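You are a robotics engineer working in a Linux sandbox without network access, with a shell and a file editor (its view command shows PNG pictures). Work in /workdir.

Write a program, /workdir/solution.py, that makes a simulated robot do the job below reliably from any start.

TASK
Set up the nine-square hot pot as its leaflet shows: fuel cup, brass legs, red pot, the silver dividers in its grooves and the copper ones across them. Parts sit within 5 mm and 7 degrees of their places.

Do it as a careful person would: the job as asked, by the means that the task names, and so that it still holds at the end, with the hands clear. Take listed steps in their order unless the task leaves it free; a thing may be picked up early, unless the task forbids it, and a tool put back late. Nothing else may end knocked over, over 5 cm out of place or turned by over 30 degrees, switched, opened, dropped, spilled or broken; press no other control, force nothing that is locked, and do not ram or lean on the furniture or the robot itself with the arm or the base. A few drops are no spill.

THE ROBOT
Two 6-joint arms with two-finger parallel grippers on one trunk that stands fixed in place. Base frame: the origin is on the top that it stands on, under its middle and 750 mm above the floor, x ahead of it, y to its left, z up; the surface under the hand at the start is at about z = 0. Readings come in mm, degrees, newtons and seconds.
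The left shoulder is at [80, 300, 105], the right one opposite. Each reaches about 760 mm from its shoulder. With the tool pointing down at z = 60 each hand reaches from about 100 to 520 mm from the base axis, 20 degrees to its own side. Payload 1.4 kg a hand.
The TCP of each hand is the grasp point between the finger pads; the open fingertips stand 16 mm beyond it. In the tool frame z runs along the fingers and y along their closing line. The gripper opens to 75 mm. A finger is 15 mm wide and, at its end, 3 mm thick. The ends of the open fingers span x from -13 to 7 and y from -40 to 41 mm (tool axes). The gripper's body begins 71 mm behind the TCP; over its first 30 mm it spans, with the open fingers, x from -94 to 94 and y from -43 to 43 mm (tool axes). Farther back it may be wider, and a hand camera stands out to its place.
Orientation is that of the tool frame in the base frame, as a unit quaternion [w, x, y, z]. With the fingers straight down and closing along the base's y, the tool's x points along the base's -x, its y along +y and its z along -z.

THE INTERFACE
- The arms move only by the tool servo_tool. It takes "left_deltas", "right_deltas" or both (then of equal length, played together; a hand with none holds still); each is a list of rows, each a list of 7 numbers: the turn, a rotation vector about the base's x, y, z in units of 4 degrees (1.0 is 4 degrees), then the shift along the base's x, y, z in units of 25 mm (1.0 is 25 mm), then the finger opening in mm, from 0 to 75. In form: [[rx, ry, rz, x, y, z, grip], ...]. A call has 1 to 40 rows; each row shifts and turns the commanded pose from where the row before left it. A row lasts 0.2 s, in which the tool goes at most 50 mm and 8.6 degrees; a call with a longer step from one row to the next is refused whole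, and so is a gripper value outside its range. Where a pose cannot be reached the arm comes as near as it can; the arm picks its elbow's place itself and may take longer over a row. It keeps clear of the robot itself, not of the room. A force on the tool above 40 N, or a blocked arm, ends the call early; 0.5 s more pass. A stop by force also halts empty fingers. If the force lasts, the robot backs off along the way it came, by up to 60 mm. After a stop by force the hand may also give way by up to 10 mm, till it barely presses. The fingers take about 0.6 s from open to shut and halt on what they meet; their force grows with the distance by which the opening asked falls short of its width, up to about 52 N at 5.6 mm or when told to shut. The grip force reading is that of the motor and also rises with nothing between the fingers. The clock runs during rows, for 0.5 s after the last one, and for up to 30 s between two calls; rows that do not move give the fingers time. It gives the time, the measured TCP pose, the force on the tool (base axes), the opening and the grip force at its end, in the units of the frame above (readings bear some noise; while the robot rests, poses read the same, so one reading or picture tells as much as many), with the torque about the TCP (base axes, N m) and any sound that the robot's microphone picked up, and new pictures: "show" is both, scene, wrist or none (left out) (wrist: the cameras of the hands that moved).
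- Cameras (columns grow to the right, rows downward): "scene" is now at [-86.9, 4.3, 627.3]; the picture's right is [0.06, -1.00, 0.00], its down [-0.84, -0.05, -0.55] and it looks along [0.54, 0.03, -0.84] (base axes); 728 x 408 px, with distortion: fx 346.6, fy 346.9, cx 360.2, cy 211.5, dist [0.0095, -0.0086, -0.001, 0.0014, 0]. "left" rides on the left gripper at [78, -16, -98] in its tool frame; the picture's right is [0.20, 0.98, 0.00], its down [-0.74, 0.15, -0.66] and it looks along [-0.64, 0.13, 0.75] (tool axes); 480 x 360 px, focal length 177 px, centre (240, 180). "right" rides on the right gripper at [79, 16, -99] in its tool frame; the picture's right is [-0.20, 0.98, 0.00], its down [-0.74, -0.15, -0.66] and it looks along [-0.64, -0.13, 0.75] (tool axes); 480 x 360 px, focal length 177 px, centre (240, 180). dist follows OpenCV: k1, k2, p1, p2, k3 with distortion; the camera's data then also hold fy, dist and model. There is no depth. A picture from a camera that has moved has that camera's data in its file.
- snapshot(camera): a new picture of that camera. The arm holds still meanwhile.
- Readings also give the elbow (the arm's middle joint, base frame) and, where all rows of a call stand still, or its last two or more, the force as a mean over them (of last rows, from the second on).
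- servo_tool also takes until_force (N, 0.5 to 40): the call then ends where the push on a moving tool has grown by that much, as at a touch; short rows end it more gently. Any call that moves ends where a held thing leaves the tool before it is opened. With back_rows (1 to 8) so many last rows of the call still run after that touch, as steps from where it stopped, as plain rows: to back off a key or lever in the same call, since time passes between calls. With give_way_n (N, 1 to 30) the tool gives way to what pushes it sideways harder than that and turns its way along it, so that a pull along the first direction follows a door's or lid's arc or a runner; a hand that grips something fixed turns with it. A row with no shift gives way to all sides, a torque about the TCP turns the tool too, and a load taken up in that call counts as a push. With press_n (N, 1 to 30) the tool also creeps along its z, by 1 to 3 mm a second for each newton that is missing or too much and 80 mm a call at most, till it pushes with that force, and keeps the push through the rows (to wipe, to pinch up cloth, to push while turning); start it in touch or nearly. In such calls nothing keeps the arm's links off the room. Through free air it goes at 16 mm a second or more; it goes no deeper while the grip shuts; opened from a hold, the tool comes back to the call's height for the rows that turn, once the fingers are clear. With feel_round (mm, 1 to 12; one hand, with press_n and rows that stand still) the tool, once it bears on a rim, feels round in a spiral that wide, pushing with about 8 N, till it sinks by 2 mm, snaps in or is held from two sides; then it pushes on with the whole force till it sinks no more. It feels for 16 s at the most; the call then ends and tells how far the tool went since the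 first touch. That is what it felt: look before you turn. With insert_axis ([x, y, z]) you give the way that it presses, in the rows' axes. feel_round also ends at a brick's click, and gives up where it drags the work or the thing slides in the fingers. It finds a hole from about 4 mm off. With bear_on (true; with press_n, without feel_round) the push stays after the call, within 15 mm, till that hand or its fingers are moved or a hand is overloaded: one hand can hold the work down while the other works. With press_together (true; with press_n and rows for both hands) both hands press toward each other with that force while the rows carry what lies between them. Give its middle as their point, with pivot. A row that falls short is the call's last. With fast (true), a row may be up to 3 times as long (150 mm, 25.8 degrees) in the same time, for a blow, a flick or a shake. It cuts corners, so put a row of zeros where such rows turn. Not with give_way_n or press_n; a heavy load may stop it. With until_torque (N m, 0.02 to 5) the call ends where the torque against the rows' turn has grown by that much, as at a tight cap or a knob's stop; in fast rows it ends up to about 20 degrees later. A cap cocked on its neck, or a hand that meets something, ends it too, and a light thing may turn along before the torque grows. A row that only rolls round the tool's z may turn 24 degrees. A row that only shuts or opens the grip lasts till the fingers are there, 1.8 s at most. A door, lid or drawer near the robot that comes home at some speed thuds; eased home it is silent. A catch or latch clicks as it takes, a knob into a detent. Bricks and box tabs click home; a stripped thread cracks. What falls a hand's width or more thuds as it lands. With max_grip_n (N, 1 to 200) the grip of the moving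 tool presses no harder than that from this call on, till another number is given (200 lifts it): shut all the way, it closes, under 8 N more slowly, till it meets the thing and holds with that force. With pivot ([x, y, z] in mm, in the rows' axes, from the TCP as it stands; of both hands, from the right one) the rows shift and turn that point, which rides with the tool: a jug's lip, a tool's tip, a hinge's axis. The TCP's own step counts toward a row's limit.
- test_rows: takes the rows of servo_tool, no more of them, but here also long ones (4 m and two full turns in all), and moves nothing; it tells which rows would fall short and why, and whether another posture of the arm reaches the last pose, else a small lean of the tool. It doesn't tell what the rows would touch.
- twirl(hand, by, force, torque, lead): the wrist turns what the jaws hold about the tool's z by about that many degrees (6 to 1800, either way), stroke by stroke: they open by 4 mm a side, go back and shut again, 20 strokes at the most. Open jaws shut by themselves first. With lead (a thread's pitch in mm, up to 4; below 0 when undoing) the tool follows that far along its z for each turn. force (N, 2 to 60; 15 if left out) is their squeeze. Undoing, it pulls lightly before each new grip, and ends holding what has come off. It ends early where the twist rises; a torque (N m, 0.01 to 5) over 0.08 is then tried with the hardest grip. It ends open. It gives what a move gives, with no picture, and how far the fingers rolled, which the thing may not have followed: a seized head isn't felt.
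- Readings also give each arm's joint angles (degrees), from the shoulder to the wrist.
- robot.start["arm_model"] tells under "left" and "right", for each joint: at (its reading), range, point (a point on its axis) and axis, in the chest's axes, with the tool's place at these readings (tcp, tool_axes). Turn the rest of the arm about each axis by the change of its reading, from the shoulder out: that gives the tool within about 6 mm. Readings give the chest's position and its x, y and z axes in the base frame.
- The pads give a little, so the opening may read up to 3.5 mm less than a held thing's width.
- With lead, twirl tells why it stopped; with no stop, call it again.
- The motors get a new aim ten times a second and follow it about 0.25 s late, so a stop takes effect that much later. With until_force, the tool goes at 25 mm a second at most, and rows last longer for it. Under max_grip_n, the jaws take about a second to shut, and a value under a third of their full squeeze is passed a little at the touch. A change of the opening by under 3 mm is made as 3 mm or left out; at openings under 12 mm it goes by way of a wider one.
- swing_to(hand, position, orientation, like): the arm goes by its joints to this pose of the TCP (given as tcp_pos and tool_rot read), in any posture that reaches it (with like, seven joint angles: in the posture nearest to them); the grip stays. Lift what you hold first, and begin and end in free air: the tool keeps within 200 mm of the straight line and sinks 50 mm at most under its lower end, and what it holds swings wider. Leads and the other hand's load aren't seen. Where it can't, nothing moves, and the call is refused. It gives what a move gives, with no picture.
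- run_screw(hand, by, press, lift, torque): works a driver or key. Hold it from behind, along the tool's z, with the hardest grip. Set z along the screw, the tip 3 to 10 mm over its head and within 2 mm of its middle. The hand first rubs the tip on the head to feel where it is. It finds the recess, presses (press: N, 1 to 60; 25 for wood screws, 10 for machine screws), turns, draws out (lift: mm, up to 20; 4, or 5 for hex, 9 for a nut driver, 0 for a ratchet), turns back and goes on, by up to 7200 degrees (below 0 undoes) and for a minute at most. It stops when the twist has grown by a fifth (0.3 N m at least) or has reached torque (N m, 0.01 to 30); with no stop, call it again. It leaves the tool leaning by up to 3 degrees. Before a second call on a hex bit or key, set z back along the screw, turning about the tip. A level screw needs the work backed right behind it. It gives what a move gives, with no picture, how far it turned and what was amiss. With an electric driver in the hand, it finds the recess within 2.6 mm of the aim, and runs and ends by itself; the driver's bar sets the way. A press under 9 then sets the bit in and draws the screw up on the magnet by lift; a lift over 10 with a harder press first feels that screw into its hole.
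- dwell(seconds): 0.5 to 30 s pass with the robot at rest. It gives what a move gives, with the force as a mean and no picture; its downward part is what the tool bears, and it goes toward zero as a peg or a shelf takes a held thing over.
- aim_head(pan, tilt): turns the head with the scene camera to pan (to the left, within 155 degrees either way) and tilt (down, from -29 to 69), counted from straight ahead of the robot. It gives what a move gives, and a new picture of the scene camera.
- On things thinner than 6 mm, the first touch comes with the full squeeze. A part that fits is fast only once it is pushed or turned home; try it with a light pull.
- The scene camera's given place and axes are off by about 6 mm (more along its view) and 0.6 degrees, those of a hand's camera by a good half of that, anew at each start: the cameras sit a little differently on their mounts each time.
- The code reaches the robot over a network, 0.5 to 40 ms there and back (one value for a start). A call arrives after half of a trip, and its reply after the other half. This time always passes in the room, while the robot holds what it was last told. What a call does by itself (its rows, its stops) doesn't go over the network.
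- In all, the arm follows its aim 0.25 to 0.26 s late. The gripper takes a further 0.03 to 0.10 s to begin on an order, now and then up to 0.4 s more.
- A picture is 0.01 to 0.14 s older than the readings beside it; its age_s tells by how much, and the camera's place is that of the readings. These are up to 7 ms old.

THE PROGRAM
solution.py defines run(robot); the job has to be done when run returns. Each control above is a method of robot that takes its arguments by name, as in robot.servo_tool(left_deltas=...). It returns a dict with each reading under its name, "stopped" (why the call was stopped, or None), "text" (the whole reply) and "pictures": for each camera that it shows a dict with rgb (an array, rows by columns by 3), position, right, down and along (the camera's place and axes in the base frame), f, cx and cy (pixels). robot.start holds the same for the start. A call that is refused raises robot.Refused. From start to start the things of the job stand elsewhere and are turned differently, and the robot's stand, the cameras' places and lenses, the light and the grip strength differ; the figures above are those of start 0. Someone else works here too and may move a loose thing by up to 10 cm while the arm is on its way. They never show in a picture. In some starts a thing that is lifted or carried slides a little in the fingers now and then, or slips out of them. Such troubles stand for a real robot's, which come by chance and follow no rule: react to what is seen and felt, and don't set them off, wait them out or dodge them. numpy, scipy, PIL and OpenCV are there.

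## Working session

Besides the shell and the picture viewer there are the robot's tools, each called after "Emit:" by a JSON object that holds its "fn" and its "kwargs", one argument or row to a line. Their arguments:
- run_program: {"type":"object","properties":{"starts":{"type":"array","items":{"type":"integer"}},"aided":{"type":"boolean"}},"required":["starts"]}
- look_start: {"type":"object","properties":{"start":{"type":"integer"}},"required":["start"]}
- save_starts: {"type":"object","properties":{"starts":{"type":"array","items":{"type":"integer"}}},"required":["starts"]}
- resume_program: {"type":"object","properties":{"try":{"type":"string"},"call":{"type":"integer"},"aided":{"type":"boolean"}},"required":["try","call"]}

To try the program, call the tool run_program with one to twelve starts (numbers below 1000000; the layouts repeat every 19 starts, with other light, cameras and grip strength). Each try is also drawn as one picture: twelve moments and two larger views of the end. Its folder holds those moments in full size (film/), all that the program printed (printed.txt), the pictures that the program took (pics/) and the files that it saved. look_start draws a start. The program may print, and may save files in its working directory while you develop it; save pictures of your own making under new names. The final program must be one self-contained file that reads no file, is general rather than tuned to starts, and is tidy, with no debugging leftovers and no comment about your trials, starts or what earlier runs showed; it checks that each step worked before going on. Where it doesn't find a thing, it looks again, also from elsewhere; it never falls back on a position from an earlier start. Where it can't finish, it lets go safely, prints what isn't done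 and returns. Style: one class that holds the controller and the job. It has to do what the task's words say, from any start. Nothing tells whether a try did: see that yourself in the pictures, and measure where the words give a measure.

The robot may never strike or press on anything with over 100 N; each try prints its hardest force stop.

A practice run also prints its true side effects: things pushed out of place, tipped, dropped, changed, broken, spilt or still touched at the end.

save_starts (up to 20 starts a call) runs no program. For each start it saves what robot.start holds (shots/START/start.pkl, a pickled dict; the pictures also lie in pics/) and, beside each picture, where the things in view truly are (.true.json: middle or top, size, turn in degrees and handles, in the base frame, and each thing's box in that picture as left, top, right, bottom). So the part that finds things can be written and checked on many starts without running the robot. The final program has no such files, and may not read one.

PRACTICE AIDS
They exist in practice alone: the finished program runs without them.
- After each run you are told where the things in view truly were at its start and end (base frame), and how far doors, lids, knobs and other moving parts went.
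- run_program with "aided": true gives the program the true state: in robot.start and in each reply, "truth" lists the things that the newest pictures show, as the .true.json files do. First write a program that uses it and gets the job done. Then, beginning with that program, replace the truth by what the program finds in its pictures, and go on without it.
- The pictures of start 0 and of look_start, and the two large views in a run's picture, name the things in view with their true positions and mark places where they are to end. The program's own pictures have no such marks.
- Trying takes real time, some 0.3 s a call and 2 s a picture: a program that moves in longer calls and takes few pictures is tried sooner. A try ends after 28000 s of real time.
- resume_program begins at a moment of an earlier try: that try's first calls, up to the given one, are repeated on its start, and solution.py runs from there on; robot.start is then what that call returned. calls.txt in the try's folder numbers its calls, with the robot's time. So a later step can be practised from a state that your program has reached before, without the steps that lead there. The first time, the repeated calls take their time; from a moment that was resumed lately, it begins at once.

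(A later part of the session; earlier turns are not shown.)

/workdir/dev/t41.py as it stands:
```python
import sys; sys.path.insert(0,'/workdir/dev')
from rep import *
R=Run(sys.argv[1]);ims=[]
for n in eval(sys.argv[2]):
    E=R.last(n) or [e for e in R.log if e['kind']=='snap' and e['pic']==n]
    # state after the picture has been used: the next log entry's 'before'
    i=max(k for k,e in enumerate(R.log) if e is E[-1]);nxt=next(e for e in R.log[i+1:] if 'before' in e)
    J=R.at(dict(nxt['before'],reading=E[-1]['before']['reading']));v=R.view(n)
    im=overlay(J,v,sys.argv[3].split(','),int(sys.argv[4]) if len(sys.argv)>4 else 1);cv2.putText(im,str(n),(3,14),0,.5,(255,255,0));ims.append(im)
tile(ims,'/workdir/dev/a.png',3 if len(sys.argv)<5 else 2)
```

View /workdir/runs/024_start68/film.png

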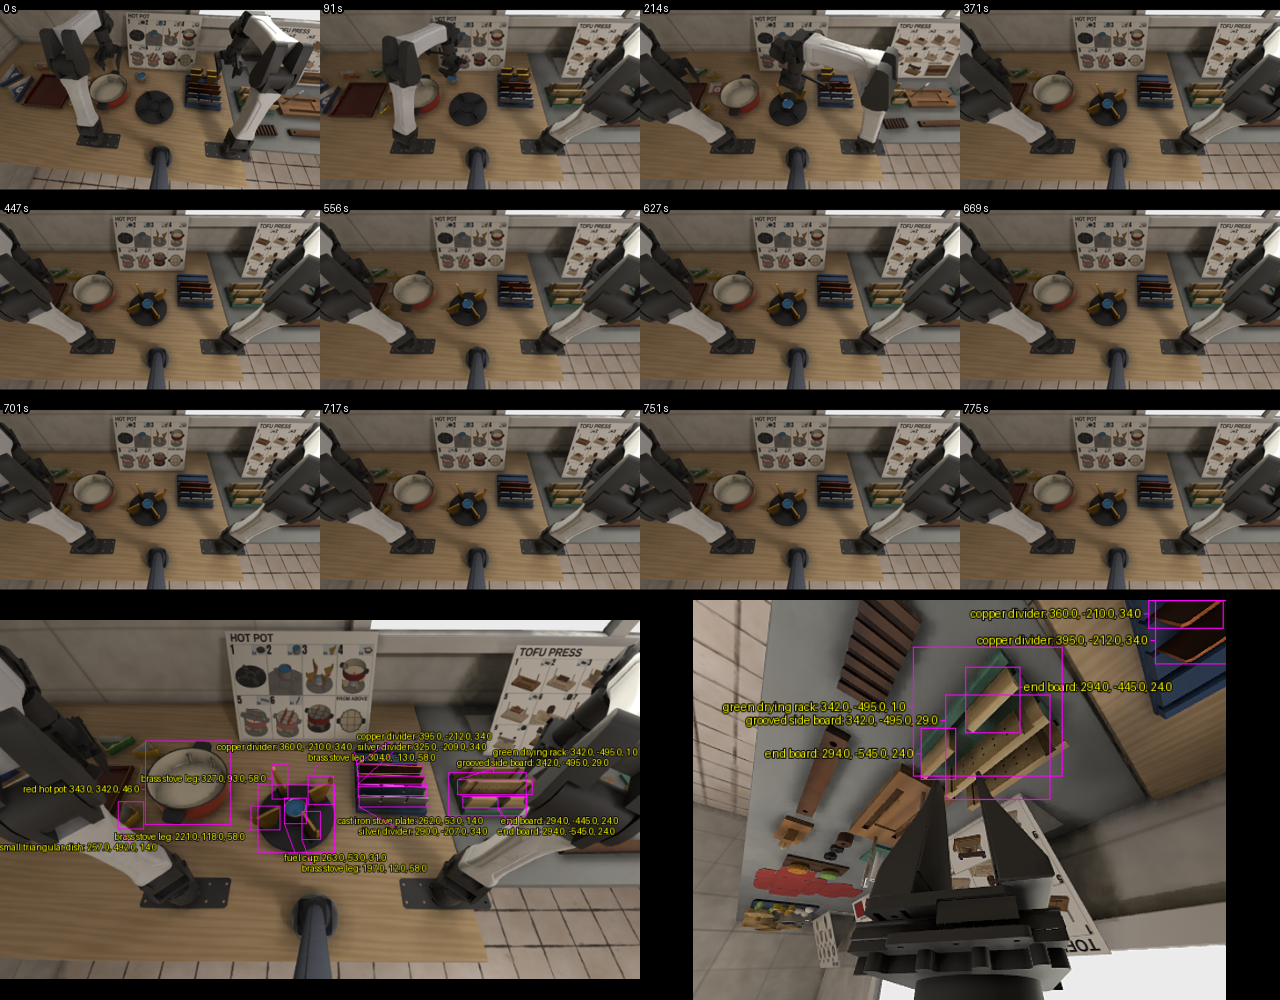

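```bash
cd /workdir && head -30 runs/024_start70/printed.txt | cut -c1-200; cat runs/024_start70/trace.txt | sed -n '/take <pot/,$p' | cut -c1-150 | grep -v "share 0.00" | awk 'NR<=230' | grep -v "^     #.* pot  .*moved.*1[234]\.[0-9]\]$"
```

```text
   #292 STOPPED stopped in row 9 (right hand): the held thing left the tool; the commanded pose is now the measured one
Trouble: the right arm stopped short: stopped in row 9 (right hand): the held thing left the tool; the commanded pose is now the measured one.
!! found copper 2 at [ 332. -307.   23.] tilt 89 true None tilt None  cpu 70
Trouble: the copper 2 is not where it was.
Trouble: the copper 2 is not where it was.
Trouble: the copper 2 is not where it was.
Trouble: the right arm stopped short: out of reach.
Trouble: the copper 2 is not where it was.
Trouble: the right arm stopped short: out of reach.
Trouble: a part has slipped out.
!! found copper 2 at [ 305. -481.   -5.] tilt 79 true None tilt None  cpu 72
   #376 STOPPED stopped in row 8 (right hand): the force on the tool passed its limit at 43 N (the readings are from after the stop); the commanded pose is now the measured one
Trouble: the right arm stopped short: stopped in row 8 (right hand): the force on the tool passed its limit at 43 N (the readings are from after the stop); the commanded pose is now the measured one.
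!! found copper 2 at [ 285. -482.   -3.] tilt 83 true None tilt None  cpu 103
Trouble: the copper 1 is not between the fingers.
!! found copper 1 at [ 231. -461.    1.] tilt 80 true None tilt None  cpu 72
Trouble: no hand can bring the copper to its place.
!! found copper 2 at [ 269. -433.  -13.] tilt 60 true None tilt None  cpu 180
Trouble: no hand can bring the copper to its place.
!! found copper 2 at [ 270. -434.  -14.] tilt 60 true None tilt None  cpu 141
Trouble: no hand can bring the copper to its place.
!! found copper 2 at [ 269. -433.  -12.] tilt 61 true None tilt None  cpu 188
!! found copper 2 at [ 296. -482.   -3.] tilt 85 true None tilt None  cpu 71
Trouble: the copper 2 is not where it was.
!! found copper 2 at [ 298. -482.   -4.] tilt 84 true None tilt None  cpu 147
Trouble: no hand can bring the copper to its place.
!! found copper 2 at [ 291. -432.  -13.] tilt 64 true None tilt None  cpu 210
Trouble: no hand can bring the copper to its place.
!! found copper 2 at [ 290. -435.  -16.] tilt 52 true None tilt None  cpu 114
Trouble: the right arm stopped short: held back.
#180 t=322 take <pot left>
     #182 l pot       share 0.77 surprise 1.38 evidence 57.24 moved [-0.1 -0.   0. ] [ 0. -0.  0.]
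     #182 l pot       share 0.77 surprise 0.82 evidence 58.63 moved [-1.2 -0.5 -0. ] [ 0.  -0.   0.3]
     #182 l pot       share 0.75 surprise 2.59 evidence 51.63 moved [-0.8 -0.8 -0. ] [-0.  -0.   9.6]
     #186 l pot       share 0.76 surprise 2.20 evidence 43.59 moved [ 0.1  0.1 -0. ] [ 0. -0.  0.]
     #186 l pot       share 0.73 surprise 1.05 evidence 46.01 moved [ 1.   1.3 -0. ] [ 0.  -0.   0.4]
     #186 l pot       share 0.74 surprise 2.50 evidence 39.72 moved [0.8 0.9 0. ] [-0.  -0.   9.7]
     #193 l pot       share 0.88 surprise 0.50 evidence 43.33 moved [ 1.7 -0.2 -1.2] [-0.2  0.  -0.5]
     #193 l pot       share 0.84 surprise 0.28 evidence 42.29 moved [ 1.6 -0.3 -1.1] [-0.2  0.1 -0.5]
     #193 l pot       share 0.85 surprise 0.44 evidence 42.22 moved [ 1.6 -0.3 -1.1] [-0.2  0.  -0.5]
     #193 l pot       share 0.84 surprise 1.62 evidence 41.95 moved [ 1.6 -0.2  4.8] [-0.1  0.1 -0.5]
     #193 l pot       share 0.84 surprise 3.48 evidence 40.14 moved [ 1.9  0.1 10.6] [-0.1  0.1 -0.6]
     #193 l pot       share 0.84 surprise 5.38 evidence 37.45 moved [ 2.   0.3 16.5] [-0.   0.1 -0.6]
     #193 l pot       share 0.85 surprise 7.27 evidence 32.68 moved [ 2.1  0.4 22.5] [-0.   0.1 -0.6]
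#193 t=342 place <pot left>
#194 t=348 line_up <pot left>
     #195 l pot       share 0.86 surprise 0.51 evidence 44.62 moved [-0.2 -1.2 -1.2] [ 0.1  0.4 -0.8]
     #195 l pot       share 0.78 surprise 0.45 evidence 39.31 moved [-0.4 -1.1 -0.7] [-0.   0.3 -0.7]
     #195 l pot       share 0.86 surprise 0.51 evidence 44.62 moved [-0.2 -1.2 -1.2] [ 0.1  0.4 -0.8]
     #195 l pot       share 0.84 surprise 1.77 evidence 44.39 moved [-0.1 -1.3  4.7] [ 0.1  0.3 -0.8]
     #195 l pot       share 0.83 surprise 3.62 evidence 42.43 moved [ 0.1 -1.4 10.6] [ 0.1  0.3 -0.7]
     #195 l pot       share 0.81 surprise 5.50 evidence 38.58 moved [ 0.3 -1.5 16.5] [ 0.2  0.2 -0.7]
     #195 l pot       share 0.75 surprise 6.14 evidence 29.86 moved [ 1.8 -2.7 20.7] [-0.4 -1.  -0.9]
     #195 l plate     share 0.79 surprise 1.02 evidence 15.83 moved [-0. -0.  0.] [-0.  0. -0.]
     #200 l pot       share 0.91 surprise 0.49 evidence 45.18 moved [-0.2 -1.2 -1.2] [ 0.1  0.4 -0.7]
     #200 l pot       share 0.91 surprise 0.45 evidence 45.11 moved [-0.2 -1.2 -1.2] [ 0.1  0.4 -0.7]
     #200 l pot       share 0.75 surprise 0.57 evidence 36.49 moved [-0.5 -1.5 -0.4] [-0.6  0.4 -0.7]
     #200 l pot       share 0.91 surprise 1.75 evidence 44.44 moved [-0.2 -1.3  4.7] [ 0.1  0.3 -0.7]
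     #200 l pot       share 0.87 surprise 3.61 evidence 42.17 moved [-0.2 -1.4 10.6] [ 0.2  0.3 -0.7]
     #200 l pot       share 0.86 surprise 5.49 evidence 38.78 moved [-0.2 -1.5 16.5] [ 0.2  0.2 -0.6]
     #200 l pot       share 0.82 surprise 6.11 evidence 30.73 moved [ 1.3 -2.9 20.4] [-0.5 -0.9 -0.8]
     #200 l plate     share 0.70 surprise 1.48 evidence 10.60 moved [ 0. -0. -0.] [ 0.  0. -0.]
     #200 l plate     share 0.77 surprise 0.78 evidence 11.81 moved [-0.8 -0.8 -0. ] [ 0.   0.  -0.4]
     #200 l plate     share 0.67 surprise 1.58 evidence 8.98 moved [-0.7 -0.7  0. ] [-0.   0.  -5.2]
     #200 l plate     share 0.69 surprise 1.21 evidence 8.73 moved [-0.8 -0.9 -0. ] [ 0.  -0.   4.4]
#200 t=354 lower <pot left>
#207 t=366 release left
     #210 l plate     share 0.89 surprise 0.97 evidence 15.56 moved [-0.  -0.1 -0. ] [-0.  0. -0.]
     #210 l pot       share 0.90 surprise 0.49 evidence 64.49 moved [ 0.1  1.  -0.4] [-0.2  0.2  0.5]
     #210 l pot       share 0.91 surprise 1.77 evidence 65.90 moved [ 0.1  0.8 -0.1] [-0.1  0.1  0.2]
#210 t=370 review
     #212 s plate     share 0.91 surprise 0.76 evidence 18.15 moved [0. 0. 0.] [ 0.  0. -0.]
     #212 s rack      share 0.86 surprise 0.19 evidence 150.69 moved [-0.   0.1  0. ] [-0. -0.  0.]
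#212 t=377 take <silver 2 right>
     #214 r rack      share 0.97 surprise 1.44 evidence 205.80 moved [-0.1  0.   0. ] [0. 0. 0.]
     #214 r silver 2  share 0.94 surprise 0.22 evidence 19.56 moved [-0.  -0.3 -0. ] [0.  0.1 0. ]
     #218 r rack      share 0.93 surprise 1.17 evidence 174.19 moved [ 0.  -0.1  0. ] [ 0. -0.  0.]
     #218 r silver 2  share 0.95 surprise 0.76 evidence 21.54 moved [0.1 0.2 0. ] [-0.  -0.1  0. ]
     #222 r silver 2  share 0.99 surprise 0.83 evidence 21.13 moved [ 0.2  1.3 -0.8] [ 0.3 -0.1  0.1]
     #222 r silver 2  share 0.99 surprise 0.48 evidence 21.27 moved [ 0.3  1.3 -0.9] [ 0.3 -0.1  0.1]
     #222 r silver 2  share 0.99 surprise 0.83 evidence 21.14 moved [ 0.3  1.3 -0.8] [ 0.3 -0.1  0.1]
     #222 r silver 2  share 0.97 surprise 2.48 evidence 20.04 moved [0.3 1.4 4.7] [ 0.1 -0.   0.1]
     #222 r silver 2  share 0.79 surprise 2.44 evidence 13.58 moved [-0.5 -1.   3.2] [ 0.1  0.5 -0.2]
     #222 r silver 2  share 0.72 surprise 4.31 evidence 9.53 moved [-0.7 -2.9  6.8] [-2.4  0.8 -0.4]
     #222 r silver 2  share 0.60 surprise 3.20 evidence 7.23 moved [1.  3.  5.5] [ 2.3 -0.8  0. ]
#222 t=395 place <silver 2 right>
#223 t=401 line_up <silver 2 right>
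     #224 r silver 2  share 0.84 surprise 0.98 evidence 12.36 moved [-0.1  1.3 -1. ] [0.3 0.  0.1]
     #224 r silver 2  share 0.80 surprise 0.48 evidence 11.97 moved [ 0.1 -0.4 -1.3] [-0.4  0.  -0.1]
     #224 r silver 2  share 0.81 surprise 0.96 evidence 12.37 moved [-0.1  1.4 -1. ] [0.3 0.  0.1]
     #224 r silver 2  share 0.83 surprise 2.37 evidence 11.42 moved [-0.3  1.4  4.4] [-0.   0.1  0.1]
     #224 r silver 2  share 0.71 surprise 2.75 evidence 4.24 moved [0.  3.1 3.9] [ 1.  -0.2  0.3]
     #224 r silver 2  share 0.55 surprise 1.69 evidence -0.64 moved [ 0.3 -2.7  0.4] [-3.5 -0.3 -0.3]
     #224 r silver 2  share 0.40 surprise 0.91 evidence -2.78 moved [0.1 0.4 1.1] [-0.5 -0.2 -0. ]
     #224 r pot       share 0.88 surprise 2.79 evidence 65.98 moved [ 0.1 -0.1 -0. ] [ 0.1 -0.   0.3]
     #224 r pot       share 0.87 surprise 1.07 evidence 68.19 moved [ 0.6 -1.8  0. ] [ 0.  -0.1  0.6]
     #227 r silver 2  share 0.87 surprise 0.99 evidence 12.54 moved [ 0.1  0.  -0.5] [ 0.5 -0.  -0.2]
     #227 r silver 2  share 0.73 surprise 2.08 evidence 4.57 moved [-0.2 10.  -2.7] [-2.3 -0.3 -0.4]
     #227 r silver 2  share 0.85 surprise 0.85 evidence 11.84 moved [ 0.1  0.1 -0.5] [ 0.6 -0.  -0.2]
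     #227 r silver 2  share 0.85 surprise 2.37 evidence 11.14 moved [ 0.1 -0.2  4.3] [-0.5 -0.  -0.2]
     #227 r silver 2  share 0.73 surprise 2.89 evidence 4.53 moved [0.5 1.9 3.8] [ 0.6 -0.5 -0. ]
     #227 r silver 2  share 0.52 surprise 2.87 evidence -1.50 moved [0.3 1.7 3.1] [-1.2 -0.3  0.3]
     #227 r silver 2  share 0.39 surprise 1.76 evidence -4.48 moved [-0.3 -2.1 -1. ] [-2.8  0.2  0.1]
     #227 r pot       share 0.85 surprise 2.07 evidence 66.85 moved [ 0.  -0.1 -0. ] [ 0. -0.  0.]
     #227 r pot       share 0.85 surprise 0.67 evidence 68.30 moved [ 0.4 -1.  -0. ] [ 0.  -0.   0.1]
     #227 r pot       share 0.84 surprise 3.57 evidence 65.53 moved [ 0.4 -1.  -0. ] [ 0. -0. 14.]
#227 t=404 lower <silver 2 right>
#237 t=422 release right
     #240 r pot       share 0.89 surprise 3.27 evidence 60.94 moved [ 0.  -0.2 -0. ] [ 0.1 -0.   0. ]
     #240 r pot       share 0.85 surprise 0.72 evidence 64.10 moved [ 0.8 -2.3 -0. ] [ 0. -0. -0.]
     #240 r pot       share 0.87 surprise 3.58 evidence 61.52 moved [ 0.8 -2.3 -0. ] [ -0.   0. -14.]
     #240 r silver 2  share 0.98 surprise 2.80 evidence 15.95 moved [-0.1 -0.4  2.6] [ 1.1 -3.2 -0.1]
     #240 r silver 2  share 0.91 surprise 0.43 evidence 16.79 moved [ 0.1  0.  -0. ] [-0.   0.1 -0. ]
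#240 t=426 review
     #242 s plate     share 0.84 surprise 0.69 evidence 17.65 moved [0. 0. 0.] [ 0.  0. -0.]
     #242 s rack      share 0.91 surprise 0.25 evidence 151.89 moved [0.1 0.  0. ] [-0. -0. -0.]
#242 t=433 take <silver 1 right>
     #244 r rack      share 0.96 surprise 0.76 evidence 198.58 moved [-0.   0.1  0. ] [ 0.  -0.   0.1]
     #244 r silver 1  share 0.97 surprise 0.45 evidence 23.38 moved [0.1 0.5 0. ] [ 0. -0.  0.]
     #247 r rack      share 0.96 surprise 0.75 evidence 182.50 moved [ 0. -0.  0.] [ 0. -0. -0.]
     #247 r silver 1  share 0.93 surprise 0.72 evidence 24.75 moved [ 0.1  0.1 -0. ] [-0.  -0.1 -0. ]
     #251 r silver 1  share 1.00 surprise 0.81 evidence 20.88 moved [ 0.  -0.6 -0.1] [ 0.7 -0.2 -0.1]
     #251 r silver 1  share 0.81 surprise 1.64 evidence 13.67 moved [ -0.3  -1.4 -11.2] [-0.7  0.3 -0.1]
     #251 r silver 1  share 0.98 surprise 0.81 evidence 20.86 moved [ 0.  -0.6 -0.1] [ 0.6 -0.2 -0.1]
     #251 r silver 1  share 0.95 surprise 2.46 evidence 18.21 moved [-0.  -1.1  4.5] [-0.8 -0.  -0.1]
     #251 r silver 1  share 0.81 surprise 1.00 evidence 13.84 moved [-0.4 -1.3  0.7] [-0.6  0.3 -0. ]
     #251 r silver 1  share 0.70 surprise 2.77 evidence 10.90 moved [-0.4 -1.6  4.7] [-1.5  0.5 -0.1]
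     #251 r silver 1  share 0.70 surprise 5.19 evidence 6.95 moved [-0.4 -1.9  9.7] [-2.   0.5 -0.1]
#251 t=449 place <silver 1 right>
#252 t=455 line_up <silver 1 right>
     #253 r silver 1  share 0.92 surprise 0.69 evidence 16.42 moved [ 0.1 -0.8 -1. ] [-0.1 -0.  -0.1]
     #253 r silver 1  share 0.95 surprise 0.41 evidence 16.11 moved [ 0.  -0.6 -0.3] [ 0.7  0.  -0.1]
     #253 r silver 1  share 0.92 surprise 0.69 evidence 16.41 moved [ 0.1 -0.8 -1. ] [-0.1 -0.  -0.1]
     #253 r silver 1  share 0.92 surprise 2.18 evidence 15.96 moved [ 0.  -0.8  4.2] [-0.4  0.  -0.1]
     #253 r silver 1  share 0.74 surprise 2.90 evidence 6.07 moved [0.7 1.7 1. ] [ 1.1 -0.6  0.2]
     #253 r silver 1  share 0.70 surprise 4.24 evidence 3.97 moved [0.7 1.8 6.3] [ 0.9 -0.6  0.2]
     #253 r silver 1  share 0.27 surprise 1.96 evidence -5.30 moved [-0.3 -2.1 -1.3] [-2.7  0.1  0.3]
     #253 r pot       share 0.97 surprise 1.40 evidence 72.01 moved [-0.1 -0.  -0. ] [ 0. -0.  0.]
     #253 r pot       share 0.97 surprise 0.90 evidence 72.33 moved [-0.9  0.1 -0. ] [0.  0.  0.1]
     #253 r pot       share 0.88 surprise 0.96 evidence 57.73 moved [-0.9  0.1 -0. ] [ 0.   0.  -1.5]
     #256 r silver 1  share 0.93 surprise 0.65 evidence 17.01 moved [-0.  -0.4 -0.2] [ 0.9  0.  -0. ]
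     #256 r silver 1  share 0.91 surprise 0.44 evidence 16.44 moved [ 0.  -0.7 -0.3] [ 0.6  0.  -0.1]
     #256 r silver 1  share 0.91 surprise 0.68 evidence 16.82 moved [ 0.  -0.5 -0.3] [ 0.7  0.  -0.1]
     #256 r silver 1  share 0.92 surprise 2.20 evidence 15.99 moved [ 0.1 -0.9  4.2] [-0.5 -0.  -0.1]
     #256 r silver 1  share 0.72 surprise 2.75 evidence 7.68 moved [0.5 2.  1.8] [ 1.4 -0.6  0.3]
     #256 r silver 1  share 0.69 surprise 3.90 evidence 4.68 moved [0.6 2.2 5.3] [ 0.6 -0.5  0.3]
     #256 r silver 1  share 0.33 surprise 0.59 evidence -3.43 moved [-0.1 -0.1  0.8] [0.4 0.1 0.1]
     #256 r pot       share 0.94 surprise 3.70 evidence 64.25 moved [ 0.1 -0.  -0. ] [ 0. -0.  0.]
     #256 r pot       share 0.96 surprise 0.48 evidence 67.50 moved [ 1.2 -1.6 -0. ] [ 0.  -0.  -0.1]
     #256 r pot       share 0.90 surprise 0.66 evidence 55.40 moved [ 1.1 -1.5 -0. ] [ 0.   0.  -2.1]
     #259 r silver 1  share 0.91 surprise 0.69 evidence 16.73 moved [ 0.1 -0.6 -1. ] [-0.1 -0.1 -0.1]
     #259 r silver 1  share 0.91 surprise 0.43 evidence 16.82 moved [ 0.1 -0.7 -1.1] [-0.1 -0.1 -0.1]
     #259 r silver 1  share 0.91 surprise 0.69 evidence 16.73 moved [ 0.1 -0.6 -1. ] [-0.1 -0.1 -0.1]
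     #259 r silver 1  share 0.88 surprise 2.36 evidence 15.65 moved [ 0.1 -0.6  4.6] [-0.2 -0.  -0.1]
     #259 r silver 1  share 0.72 surprise 3.00 evidence 5.79 moved [0.6 2.  1.6] [ 1.4 -0.7  0.2]
     #259 r silver 1  share 0.69 surprise 4.21 evidence 3.69 moved [0.7 2.1 5.7] [ 0.8 -0.7  0.2]
     #259 r silver 1  share 0.34 surprise 2.80 evidence -6.27 moved [-0.7  4.9 -1. ] [ 1.   0.3 -0.3]
     #259 r pot       share 0.93 surprise 2.91 evidence 69.89 moved [-0.1  0.   0. ] [ 0. -0.  0.]
     #259 r pot       share 0.94 surprise 0.66 evidence 72.34 moved [-0.9  0.9 -0. ] [ 0.  -0.   0.2]
     #259 r pot       share 0.88 surprise 0.58 evidence 56.18 moved [-0.9  0.9  0. ] [ 0.   0.  -0.7]
     #264 r silver 1  share 0.95 surprise 0.73 evidence 17.16 moved [ 0.1 -0.8 -1.1] [-0.2 -0.1 -0.1]
     #264 r silver 1  share 0.95 surprise 0.43 evidence 17.26 moved [ 0.1 -0.8 -1.1] [-0.2 -0.1 -0.1]
     #264 r silver 1  share 0.94 surprise 0.67 evidence 17.25 moved [ 0.  -0.4 -0.2] [ 0.8 -0.  -0.1]
     #264 r silver 1  share 0.94 surprise 2.09 evidence 17.19 moved [ 0.1 -0.8  3.9] [-0.6  0.  -0.1]
     #264 r silver 1  share 0.76 surprise 2.81 evidence 7.59 moved [0.6 1.9 1.1] [ 1.1 -0.6  0.2]
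     #264 r silver 1  share 0.73 surprise 3.98 evidence 5.52 moved [0.7 2.2 5.3] [ 0.6 -0.6  0.3]
     #264 r silver 1  share 0.33 surprise 0.74 evidence -4.04 moved [ 0.1 -0.8 -0.9] [-1.2 -0.1  0.1]
     #264 r pot       share 0.94 surprise 1.85 evidence 69.59 moved [ 0. -0. -0.] [0. 0. 0.]
     #264 r pot       share 0.94 surprise 0.64 evidence 70.35 moved [ 0.5 -0.8 -0. ] [ 0.  -0.  -0.1]
     #264 r pot       share 0.95 surprise 3.56 evidence 67.91 moved [ 0.5 -0.8 -0. ] [  0.   0. -14.]
     #264 r pot       share 0.90 surprise 0.84 evidence 56.96 moved [ 0.5 -0.8 -0. ] [ 0.   0.  -2.2]
#264 t=467 lower <silver 1 right>
#274 t=485 release right
     #277 r pot       share 0.92 surprise 1.90 evidence 62.04 moved [ 0. -0. -0.] [ 0.  0. -0.]
     #277 r pot       share 0.92 surprise 0.46 evidence 63.02 moved [ 0.6 -1.2  0. ] [ 0.   0.  -0.2]
     #277 r pot       share 0.84 surprise 0.64 evidence 49.15 moved [ 0.6 -1.2 -0. ] [ 0.  -0.   1.5]
     #277 r pot       share 0.85 surprise 0.47 evidence 54.59 moved [ 0.6 -1.2 -0. ] [ 0.   0.  -1.1]
     #277 r silver 1  share 0.97 surprise 3.37 evidence 15.51 moved [ 0.1 -1.3  4.4] [-0.1 -3.8 -0.2]
     #277 r silver 1  share 0.95 surprise 1.16 evidence 18.69 moved [ 0.3 -0.7 -0. ] [ 0.1 -0.1 -0.1]
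#277 t=489 review
     #279 s plate     share 0.86 surprise 0.70 evidence 17.78 moved [0. 0. 0.] [0. 0. 0.]
     #279 s rack      share 0.89 surprise 0.27 evidence 150.27 moved [-0. -0.  0.] [-0.  -0.  -0.1]
#279 t=496 take <copper 2 right>
     #281 r rack      share 0.96 surprise 1.37 evidence 223.46 moved [0.2 0.2 0. ] [ 0.  -0.   0.2]
     #281 r copper 2  share 0.93 surprise 0.35 evidence 22.03 moved [0.  0.2 0. ] [0.  0.  0.1]
     #285 r rack      share 0.95 surprise 0.49 evidence 202.41 moved [-0. -0.  0.] [ 0. -0. -0.]
     #285 r copper 2  share 0.96 surprise 1.14 evidence 26.59 moved [0.2 0.2 0. ] [-0.  -0.2 -0. ]
     #291 r copper 2  share 1.00 surprise 0.80 evidence 22.72 moved [-0.3 -1.4 -0.5] [-0.1  0.  -0.1]
     #291 r copper 2  share 0.87 surprise 1.09 evidence 16.52 moved [ 0.9  6.  -0.3] [-0.4  0.1 -0.2]
     #291 r copper 2  share 1.00 surprise 0.80 evidence 22.72 moved [-0.3 -1.4 -0.5] [-0.1  0.  -0.1]
     #291 r copper 2  share 0.99 surprise 2.52 evidence 21.34 moved [-0.2 -1.3  4.8] [-0.4  0.2 -0.1]
     #291 r copper 2  share 0.86 surprise 3.27 evidence 13.17 moved [1.1 1.9 1.5] [ 1.9 -1.1  0.2]
     #291 r copper 2  share 0.83 surprise 4.46 evidence 10.53 moved [1.2 1.9 6.3] [ 1.5 -0.9  0.2]
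     #291 r copper 2  share 0.40 surprise 1.35 evidence 2.53 moved [ 0.   1.  -1.1] [ 1.9 -0.3  0.2]
#291 t=517 place <copper 2 right>
   #292 STOPPED stopped in row 9 (right hand): the held thing left the tool; the commanded pose is now the measured one
#292 ! place: the right arm stopped short: stopped in row 9 (right hand): the held thing left the tool; the commanded pose is now the measured one
#292 t=520 recover
#293 t=524 lose copper 2
#293 t=524 review
     #295 s plate     share 0.88 surprise 0.79 evidence 18.33 moved [ 0. -0.  0.] [-0.  0.  0.]
     #295 s rack      share 0.79 surprise 0.41 evidence 106.23 moved [-0.2 -0.1  0. ] [-0.  -0.  -0.1]
     #295 s rack      share 0.79 surprise 0.18 evidence 106.84 moved [-0.3 -0.2  0. ] [-0.  -0.  -0.2]
     #295 s rack      share 0.67 surprise 0.32 evidence 56.92 moved [ 6.2 -3.2  0. ] [-0.   0.  -1.1]
#295 t=530 hunt copper 2
     guess [ 327. -300.   43.] [0.0, -0.92, 0.39]
     #298 r plate     share 0.82 surprise 1.67 evidence 17.91 moved [ 0.  0. -0.] [ 0. -0.  0.]
     #298 r pot       share 0.78 surprise 2.71 evidence 20.72 moved [-0.2 -0.2 -0.2] [ 0.  0. -0.]
     #298 r rack      share 0.73 surprise 1.08 evidence 123.15 moved [ 0.  -0.3  0. ] [-0. -0.  0.]
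     #298 r copper 1  share 0.78 surprise 2.03 evidence 15.55 moved [-0.1 -0.3 -0. ] [-0.8 -5.2  0.1]
     guess [ 332. -307.   23.] [0.0, -1.0, -0.0]
     #298 r copper 2  share 1.00 surprise 0.59 evidence 17.48 moved [-0.2  0.   0.7] [-0.2 -0.2 -0.2]
     #300 r plate     share 0.87 surprise 1.53 evidence 14.24 moved [0. 0. 0.] [-0. -0.  0.]
     #300 r pot       share 0.77 surprise 0.72 evidence 9.85 moved [-0. -0.  0.] [-0.  0. -0.]
     #300 r cup       share 0.80 surprise 0.61 evidence 1.30 moved [ 0.  -0.1 -0.1] [ 0.  0. -0.]
     #300 r rack      share 0.80 surprise 2.21 evidence 143.52 moved [-0.  -0.4 -0. ] [-0. -0. -0.]
     #300 r copper 1  share 0.97 surprise 1.94 evidence 31.03 moved [-0.1 -0.4 -0. ] [-0.8 -5.1  0. ]
     guess [ 332. -307.   23.] [-0.0, -1.0, 0.01]
     #300 r copper 2  share 0.97 surprise 0.32 evidence 16.92 moved [ 0.1 -0.  -0.3] [ 0.2 -0.1  0.2]
     #302 r pot       share 1.00 surprise 3.00 evidence 10.55 moved [-0.   0.1  0. ] [-0.  -0.  -0.1]
     #302 r rack      share 0.72 surprise 1.87 evidence 96.14 moved [ 0.1  0.1 -0. ] [-0.  -0.  -0.1]
     #302 r copper 1  share 0.93 surprise 2.10 evidence 17.57 moved [ 0.3  1.8 -0. ] [-0.8 -5.2  0. ]
     guess [ 332. -307.   23.] [-0.0, -1.0, 0.0]
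     #302 r copper 2  share 0.95 surprise 0.86 evidence 14.13 moved [ 0.1 -0.4 -0.2] [-0.7  0.9 -0. ]
!! found copper 2 at [ 332. -307.   23.] tilt 89 true None tilt None  cpu 70
#302 t=590 find []
#304 t=619 take <copper 2 right>
     #306 r copper 2  share 0.96 surprise 2.04 evidence 25.79 moved [-0.3  0.9  1.3] [ 0.7 -0.4  0.2]
     #309 r copper 2  share 0.96 surprise 0.80 evidence 27.26 moved [-0.   0.   0.2] [ 0.1 -0.4 -0. ]
     #314 r copper 2  share 1.00 surprise 1.85 evidence 29.18 moved [ 1.3 -0.8  1.3] [-0.3 -1.5 -0. ]
     #314 r copper 2  share 1.00 surprise 1.84 evidence 28.59 moved [ 1.3 -0.8  1.3] [-0.3 -1.5  0. ]
     #314 r copper 2  share 1.00 surprise 1.85 evidence 29.18 moved [ 1.3 -0.8  1.3] [-0.3 -1.5 -0. ]
     #314 r copper 2  share 1.00 surprise 3.64 evidence 27.09 moved [ 1.3 -0.8  7.3] [-0.3 -1.6 -0. ]
     #314 r copper 2  share 0.98 surprise 6.37 evidence 20.78 moved [ 1.3 -0.8 13.3] [-0.2 -1.7  0. ]
     #314 r copper 2  share 0.98 surprise 9.22 evidence 11.46 moved [ 1.3 -0.8 19.2] [-0.1 -1.7  0. ]
     #314 r copper 2  share 0.60 surprise 5.29 evidence 1.34 moved [ 2.4 -0.4 16.9] [ 7.3 -5.   0.7]
#314 t=639 take <copper 2 left>
     #317 r copper 2  share 0.94 surprise 1.73 evidence 24.89 moved [-1.2 -1.4 -0.3] [-1.7  1.3  0.1]
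     #317 r copper 2  share 0.96 surprise 1.68 evidence 25.01 moved [-1.2 -1.5 -0.3] [-1.6  1.2  0.1]
     #317 r copper 2  share 0.94 surprise 1.73 evidence 24.86 moved [-1.2 -1.4 -0.3] [-1.7  1.3  0.1]
     #317 r copper 2  share 0.96 surprise 2.81 evidence 23.83 moved [-2.  -4.3  2.5] [-1.7  1.3  0.1]
     #317 r copper 2  share 0.98 surprise 4.55 evidence 22.01 moved [-2.8 -7.1  5.2] [-1.7  1.2  0.1]
     #317 r copper 2  share 0.98 surprise 6.45 evidence 17.68 moved [-3.6 -9.9  8. ] [-1.6  1.2  0. ]
     #317 r copper 2  share 0.61 surprise 4.37 evidence 5.91 moved [ -3.2 -11.9   9.1] [-5.4 -3.9 -5.6]
     #319 l copper 2  share 0.53 surprise 3.06 evidence -1.81 moved [-1.6  0.3 -1. ] [ 0.6 -0.4 -0.1]
     #319 l copper 2  share 0.64 surprise 5.77 evidence -1.98 moved [ -5.4  31.3 -29.3] [-0.1  0.8  0.6]
#319 ! take: the copper 2 is not where it was
#319 t=661 recover
#320 t=665 review
     #324 s plate     share 0.90 surprise 0.59 evidence 18.84 moved [0. 0. 0.] [ 0.  0. -0.]
     #324 s rack      share 0.79 surprise 1.75 evidence 120.34 moved [0.1 0.  0. ] [0. 0. 0.]
```

View /workdir/runs/024_start70/film.png

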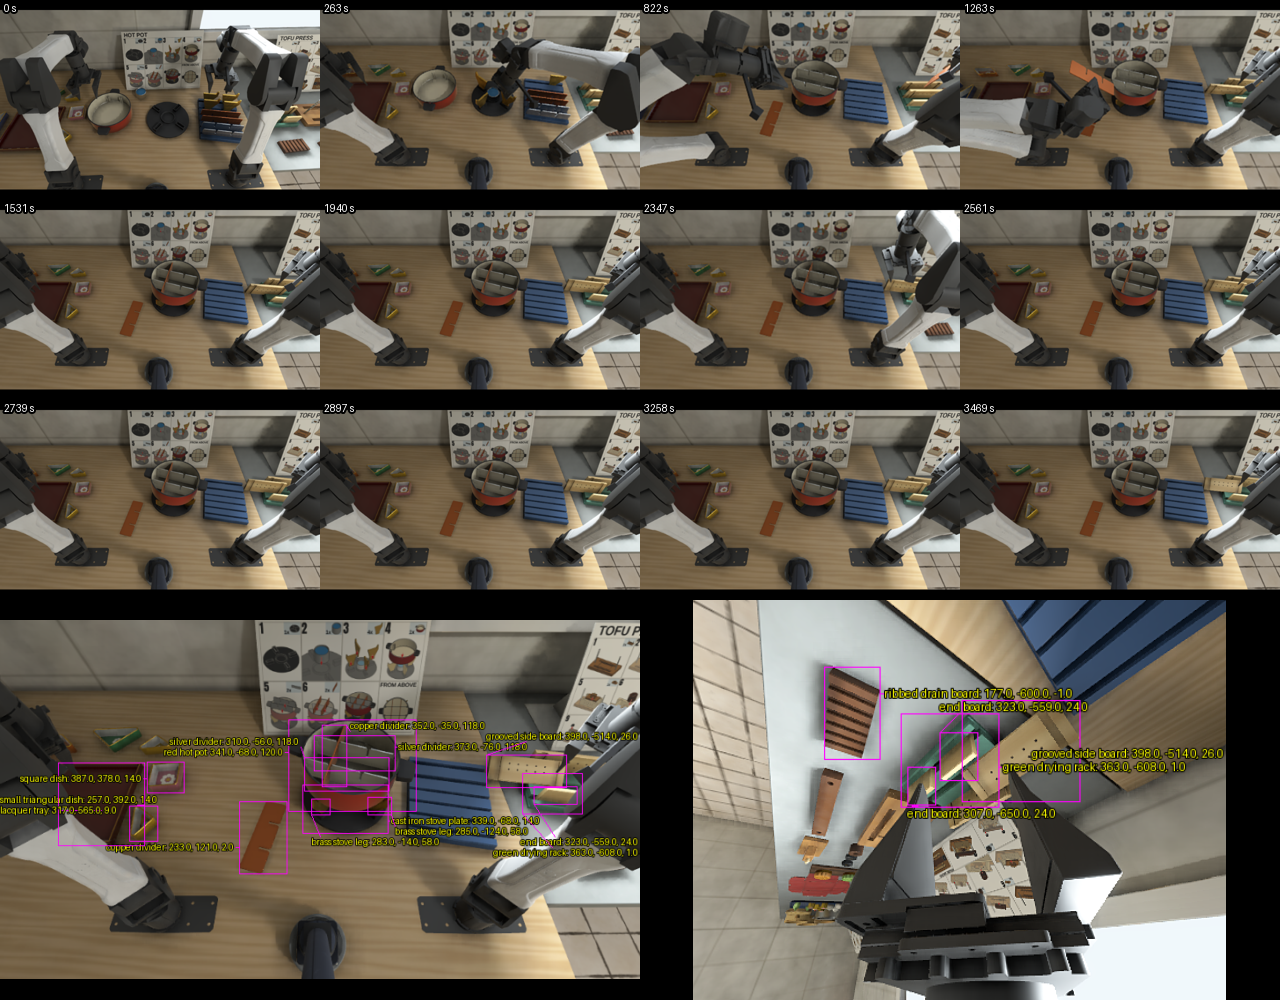

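```bash
cd /workdir && cat runs/024_start70/trace.txt | sed -n '/^#319 !/,/^#39[0-9] /p' | cut -c1-130 | grep -v "share 0.00" | awk '/^     #/{k=$1 $3 $4; if(c[k]++>1) next} {print}' | head -110; python dev/t41.py 024_start70 "[317,319]" "copper 2,pot" 2
```

```text
#319 ! take: the copper 2 is not where it was
#319 t=661 recover
#320 t=665 review
     #324 s plate     share 0.90 surprise 0.59 evidence 18.84 moved [0. 0. 0.] [ 0.  0. -0.]
     #324 s rack      share 0.79 surprise 1.75 evidence 120.34 moved [0.1 0.  0. ] [0. 0. 0.]
     #324 s rack      share 0.82 surprise 0.25 evidence 125.39 moved [1.3 0.6 0. ] [-0.  -0.   0.1]
#324 t=680 take <copper 2 left>
     #327 r copper 2  share 0.91 surprise 1.83 evidence 23.06 moved [-0.8 -1.6 -0.6] [-1.7  0.4  0.2]
     #327 r copper 2  share 0.91 surprise 1.77 evidence 23.05 moved [-0.8 -1.6 -0.6] [-1.7  0.4  0.2]
     #329 l copper 2  share 0.48 surprise 2.33 evidence -0.27 moved [-0.8  0.2 -0.5] [ 1.2 -0.3 -0.1]
     #329 l copper 2  share 0.59 surprise 1.81 evidence 0.56 moved [-2.7  0.9 -0.1] [ 1.3 -0.3  0.1]
     #332 l copper 2  share 0.58 surprise 1.38 evidence 2.22 moved [-0.3  0.6  0.6] [0.3 0.1 0. ]
     #332 l copper 2  share 0.55 surprise 0.58 evidence 2.66 moved [ 0.6  1.  -0.3] [0.1 0.3 0.5]
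#332 ! take: the copper 2 is not where it was
#332 t=703 recover
#334 t=709 inspect
     #338 l pot       share 0.84 surprise 1.92 evidence 58.70 moved [ 0. -0.  0.] [ 0. -0. -0.]
     #338 l pot       share 0.85 surprise 0.41 evidence 59.85 moved [-1.8 -1.8  0. ] [ 0.   0.  -0.2]
     #338 l silver 2  share 0.94 surprise 0.89 evidence 21.85 moved [ 0.5  0.8 -0.4] [-0.1 -0.9  0.2]
     #338 l silver 1  share 0.97 surprise 0.47 evidence 26.50 moved [ 0.4 -0.1 -0.5] [ 0.3 -0.4  0.2]
#338 t=723 review
     #340 s plate     share 0.88 surprise 0.72 evidence 17.84 moved [ 0. -0.  0.] [-0.  0.  0.]
     #340 s rack      share 0.79 surprise 1.35 evidence 122.00 moved [0. 0. 0.] [0. 0. 0.]
     #340 s rack      share 0.81 surprise 0.20 evidence 124.12 moved [1.  0.6 0. ] [-0.  -0.   0.1]
#340 t=729 take <copper 2 left>
     #343 r copper 2  share 0.93 surprise 1.81 evidence 25.52 moved [-1.  -1.  -0.9] [-1.1  1.1  0.1]
     #343 r copper 2  share 0.94 surprise 1.75 evidence 26.02 moved [-1.  -1.1 -0.8] [-1.2  1.2  0.1]
     #345 l copper 2  share 0.50 surprise 1.94 evidence 1.66 moved [-1.1  0.9 -1.6] [ 0.3 -0.2  0.1]
     #345 l copper 2  share 0.35 surprise 2.58 evidence -4.09 moved [  4.4  11.2 -12.6] [-0.8  1.3  0.8]
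#345 ! take: the copper 2 is not where it was
#345 t=750 recover
#346 t=754 set_down right
#347 ! set_down: the right arm stopped short: out of reach
#347 ! recover: the right arm stopped short: out of reach
#347 t=756 inspect
     #351 l pot       share 0.82 surprise 1.13 evidence 55.07 moved [0. 0. 0.] [ 0. -0. -0.]
     #351 l pot       share 0.83 surprise 0.46 evidence 56.53 moved [ 0.5 -0.6  0. ] [ 0.  -0.  -0.5]
     #351 l silver 2  share 0.95 surprise 0.60 evidence 16.82 moved [ 0.4  1.4 -1.3] [ 0.2 -0.2  0.3]
     #351 l silver 1  share 0.96 surprise 0.33 evidence 22.21 moved [-0.4  0.7 -0.7] [0.3 0.1 0.1]
#351 t=773 review
     #353 s plate     share 0.88 surprise 0.66 evidence 18.12 moved [ 0. -0.  0.] [-0.  0.  0.]
     #353 s rack      share 0.78 surprise 1.14 evidence 122.47 moved [0. 0. 0.] [0. 0. 0.]
     #353 s rack      share 0.81 surprise 0.20 evidence 125.02 moved [0.8 0.6 0. ] [-0.  -0.   0.1]
#353 t=779 take <copper 2 left>
     #356 r copper 2  share 0.99 surprise 1.75 evidence 20.98 moved [-0.8 -1.2 -0.5] [-0.8  0.6  0.3]
     #356 r copper 2  share 0.99 surprise 1.69 evidence 21.31 moved [-0.9 -1.3 -0.4] [-0.9  0.6  0.3]
     #358 l copper 2  share 0.50 surprise 1.36 evidence 0.08 moved [ 0.5 -0.2  0.6] [ 0.5 -0.3 -0.4]
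     #358 l copper 2  share 0.53 surprise 0.77 evidence 1.10 moved [ 0.6 -0.7  1.2] [ 0.4 -0.7 -0.8]
#358 ! take: the copper 2 is not where it was
#358 t=798 recover
#359 t=802 set_down right
#360 ! set_down: the right arm stopped short: out of reach
#360 ! recover: the right arm stopped short: out of reach
#360 t=805 inspect
#362 ! inspect: a part has slipped out
#362 t=818 recover
#363 t=822 lose copper 2
#363 t=822 review
     #366 s plate     share 0.85 surprise 0.40 evidence 17.12 moved [0. 0. 0.] [ 0. -0. -0.]
     #366 s rack      share 0.79 surprise 0.95 evidence 119.03 moved [0. 0. 0.] [-0.  0.  0.]
     #366 s rack      share 0.81 surprise 0.18 evidence 120.43 moved [0.7 0.4 0. ] [-0. -0.  0.]
#366 t=828 hunt copper 2
     guess [ 264. -454.   27.] [-0.02, 0.04, 1.0]
     #369 r rack      share 0.91 surprise 1.50 evidence 149.89 moved [ 0. -0. -0.] [0. 0. 0.]
     #369 r copper 1  share 1.00 surprise 4.12 evidence 5.64 moved [-0.4 -1.1 -0. ] [ -1.6 -10.7  -0.1]
     guess [ 305. -481.   -3.] [-0.0, 0.99, 0.1]
     #369 r copper 2  share 0.62 surprise 2.84 evidence 9.92 moved [ 2.4 -0.2  1.9] [-2.3 -0.3 -0.4]
     #371 r plate     share 0.92 surprise 2.16 evidence 20.08 moved [ 0. -0.  0.] [-0.  0. -0.]
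     #371 r pot       share 0.77 surprise 1.08 evidence 24.27 moved [-0.  -0.   0.1] [-0. -0. -0.]
     #371 r cup       share 0.92 surprise 1.03 evidence 5.13 moved [-0.  -0.1 -0.1] [ 0.  0. -0.]
     #371 r rack      share 0.86 surprise 0.65 evidence 110.56 moved [ 0. -0. -0.] [-0. -0.  0.]
     #371 r copper 1  share 0.60 surprise 1.56 evidence 2.85 moved [0.2 1.8 0. ] [0.6 3.6 0. ]
     guess [ 261. -482.   -7.] [-0.0, -0.96, 0.26]
     #371 r copper 2  share 0.48 surprise 1.18 evidence 3.71 moved [ 0.8  0.5 -1.1] [-0.4  0.   0.1]
     #373 r rack      share 0.88 surprise 0.42 evidence 49.72 moved [ 0. -0.  0.] [-0.  0.  0.]
     #373 r copper 1  share 0.69 surprise 2.54 evidence 0.57 moved [-0.1 -1.1 -0. ] [1.  6.6 0.1]
     guess [ 303. -481.   -4.] [-0.0, 0.99, 0.15]
     #373 r copper 2  share 0.79 surprise 2.11 evidence 21.96 moved [ 1.5  0.  -2. ] [ 2.4 -0.3 -0. ]
!! found copper 2 at [ 305. -481.   -5.] tilt 79 true None tilt None  cpu 72
#373 t=887 find []
#375 t=919 shove copper 2
   #376 STOPPED stopped in row 8 (right hand): the force on the tool passed its limit at 43 N (the readings are from after the sto
#376 ! shove: the right arm stopped short: stopped in row 8 (right hand): the force on the tool passed its limit at 43 N (the read
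#376 t=951 recover
#377 t=954 lose copper 2
#377 t=954 review
     #379 s plate     share 0.83 surprise 0.64 evidence 16.41 moved [0. 0. 0.] [ 0.  0. -0.]
     #379 s rack      share 0.80 surprise 0.89 evidence 120.46 moved [0. 0. 0.] [-0.  0. -0.]
#379 t=956 hunt copper 2
     guess [ 314. -519.    4.] [0.03, -1.0, -0.09]
     #382 r rack      share 0.94 surprise 1.29 evidence 63.16 moved [ 0. -0. -0.] [-0.  0. -0.]
     guess [ 317. -453.   27.] [-0.01, 0.06, 1.0]
     #382 r copper 2  share 0.84 surprise 1.48 evidence 24.24 moved [ 0.7 -1.5  0.5] [-1.8 -0.5 -0.4]
     #384 r plate     share 0.89 surprise 1.28 evidence 19.04 moved [0. 0. 0.] [-0.  0. -0.]
     #384 r pot       share 0.80 surprise 1.39 evidence 23.75 moved [ 0.  -0.   0.1] [-0. -0. -0.]
     #384 r cup       share 1.00 surprise 0.33 evidence 5.74 moved [ 0. -0. -0.] [ 0. -0. -0.]
     #384 r rack      share 0.86 surprise 0.14 evidence 109.61 moved [ 0. -0. -0.] [-0.  0. -0.]
     #384 r copper 1  share 0.55 surprise 3.23 evidence 0.53 moved [0.1 0.1 0. ] [1.3 8.5 0.1]
     guess [ 320. -454.   27.] [-0.01, 0.07, -1.0]
     #384 r copper 2  share 0.60 surprise 2.24 evidence 7.91 moved [2.1 0.7 1.7] [-1.6  0.5  0.6]
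     #386 r rack      share 0.85 surprise 0.28 evidence 92.35 moved [-0.  0. -0.] [ 0.  0. -0.]
     #386 r copper 1  share 0.55 surprise 5.39 evidence -0.44 moved [-0.7 -1.9  0. ] [ -2.1 -13.7   0.1]
     guess [ 284. -482.   -3.] [-0.0, 0.99, 0.12]
     #386 r copper 2  share 0.70 surprise 1.69 evidence 10.67 moved [-1.2  0.3  0.4] [-1.7 -1.1 -0.4]
     #388 r rack      share 0.94 surprise 0.98 evidence 85.46 moved [-0. -0. -0.] [-0.  0.  0.]
     #388 r copper 1  share 0.87 surprise 1.52 evidence 6.46 moved [-0.4 -1.7 -0. ] [-0.5 -3.3 -0. ]
     guess [ 284. -483.   -3.] [-0.0, 0.99, 0.11]
     #388 r copper 2  share 0.62 surprise 1.40 evidence 11.84 moved [ 0.8  0.6 -0.7] [ 0.9  0.7 -0.9]
!! found copper 2 at [ 285. -482.   -3.] tilt 83 true None tilt None  cpu 103
#388 t=1043 find []
```

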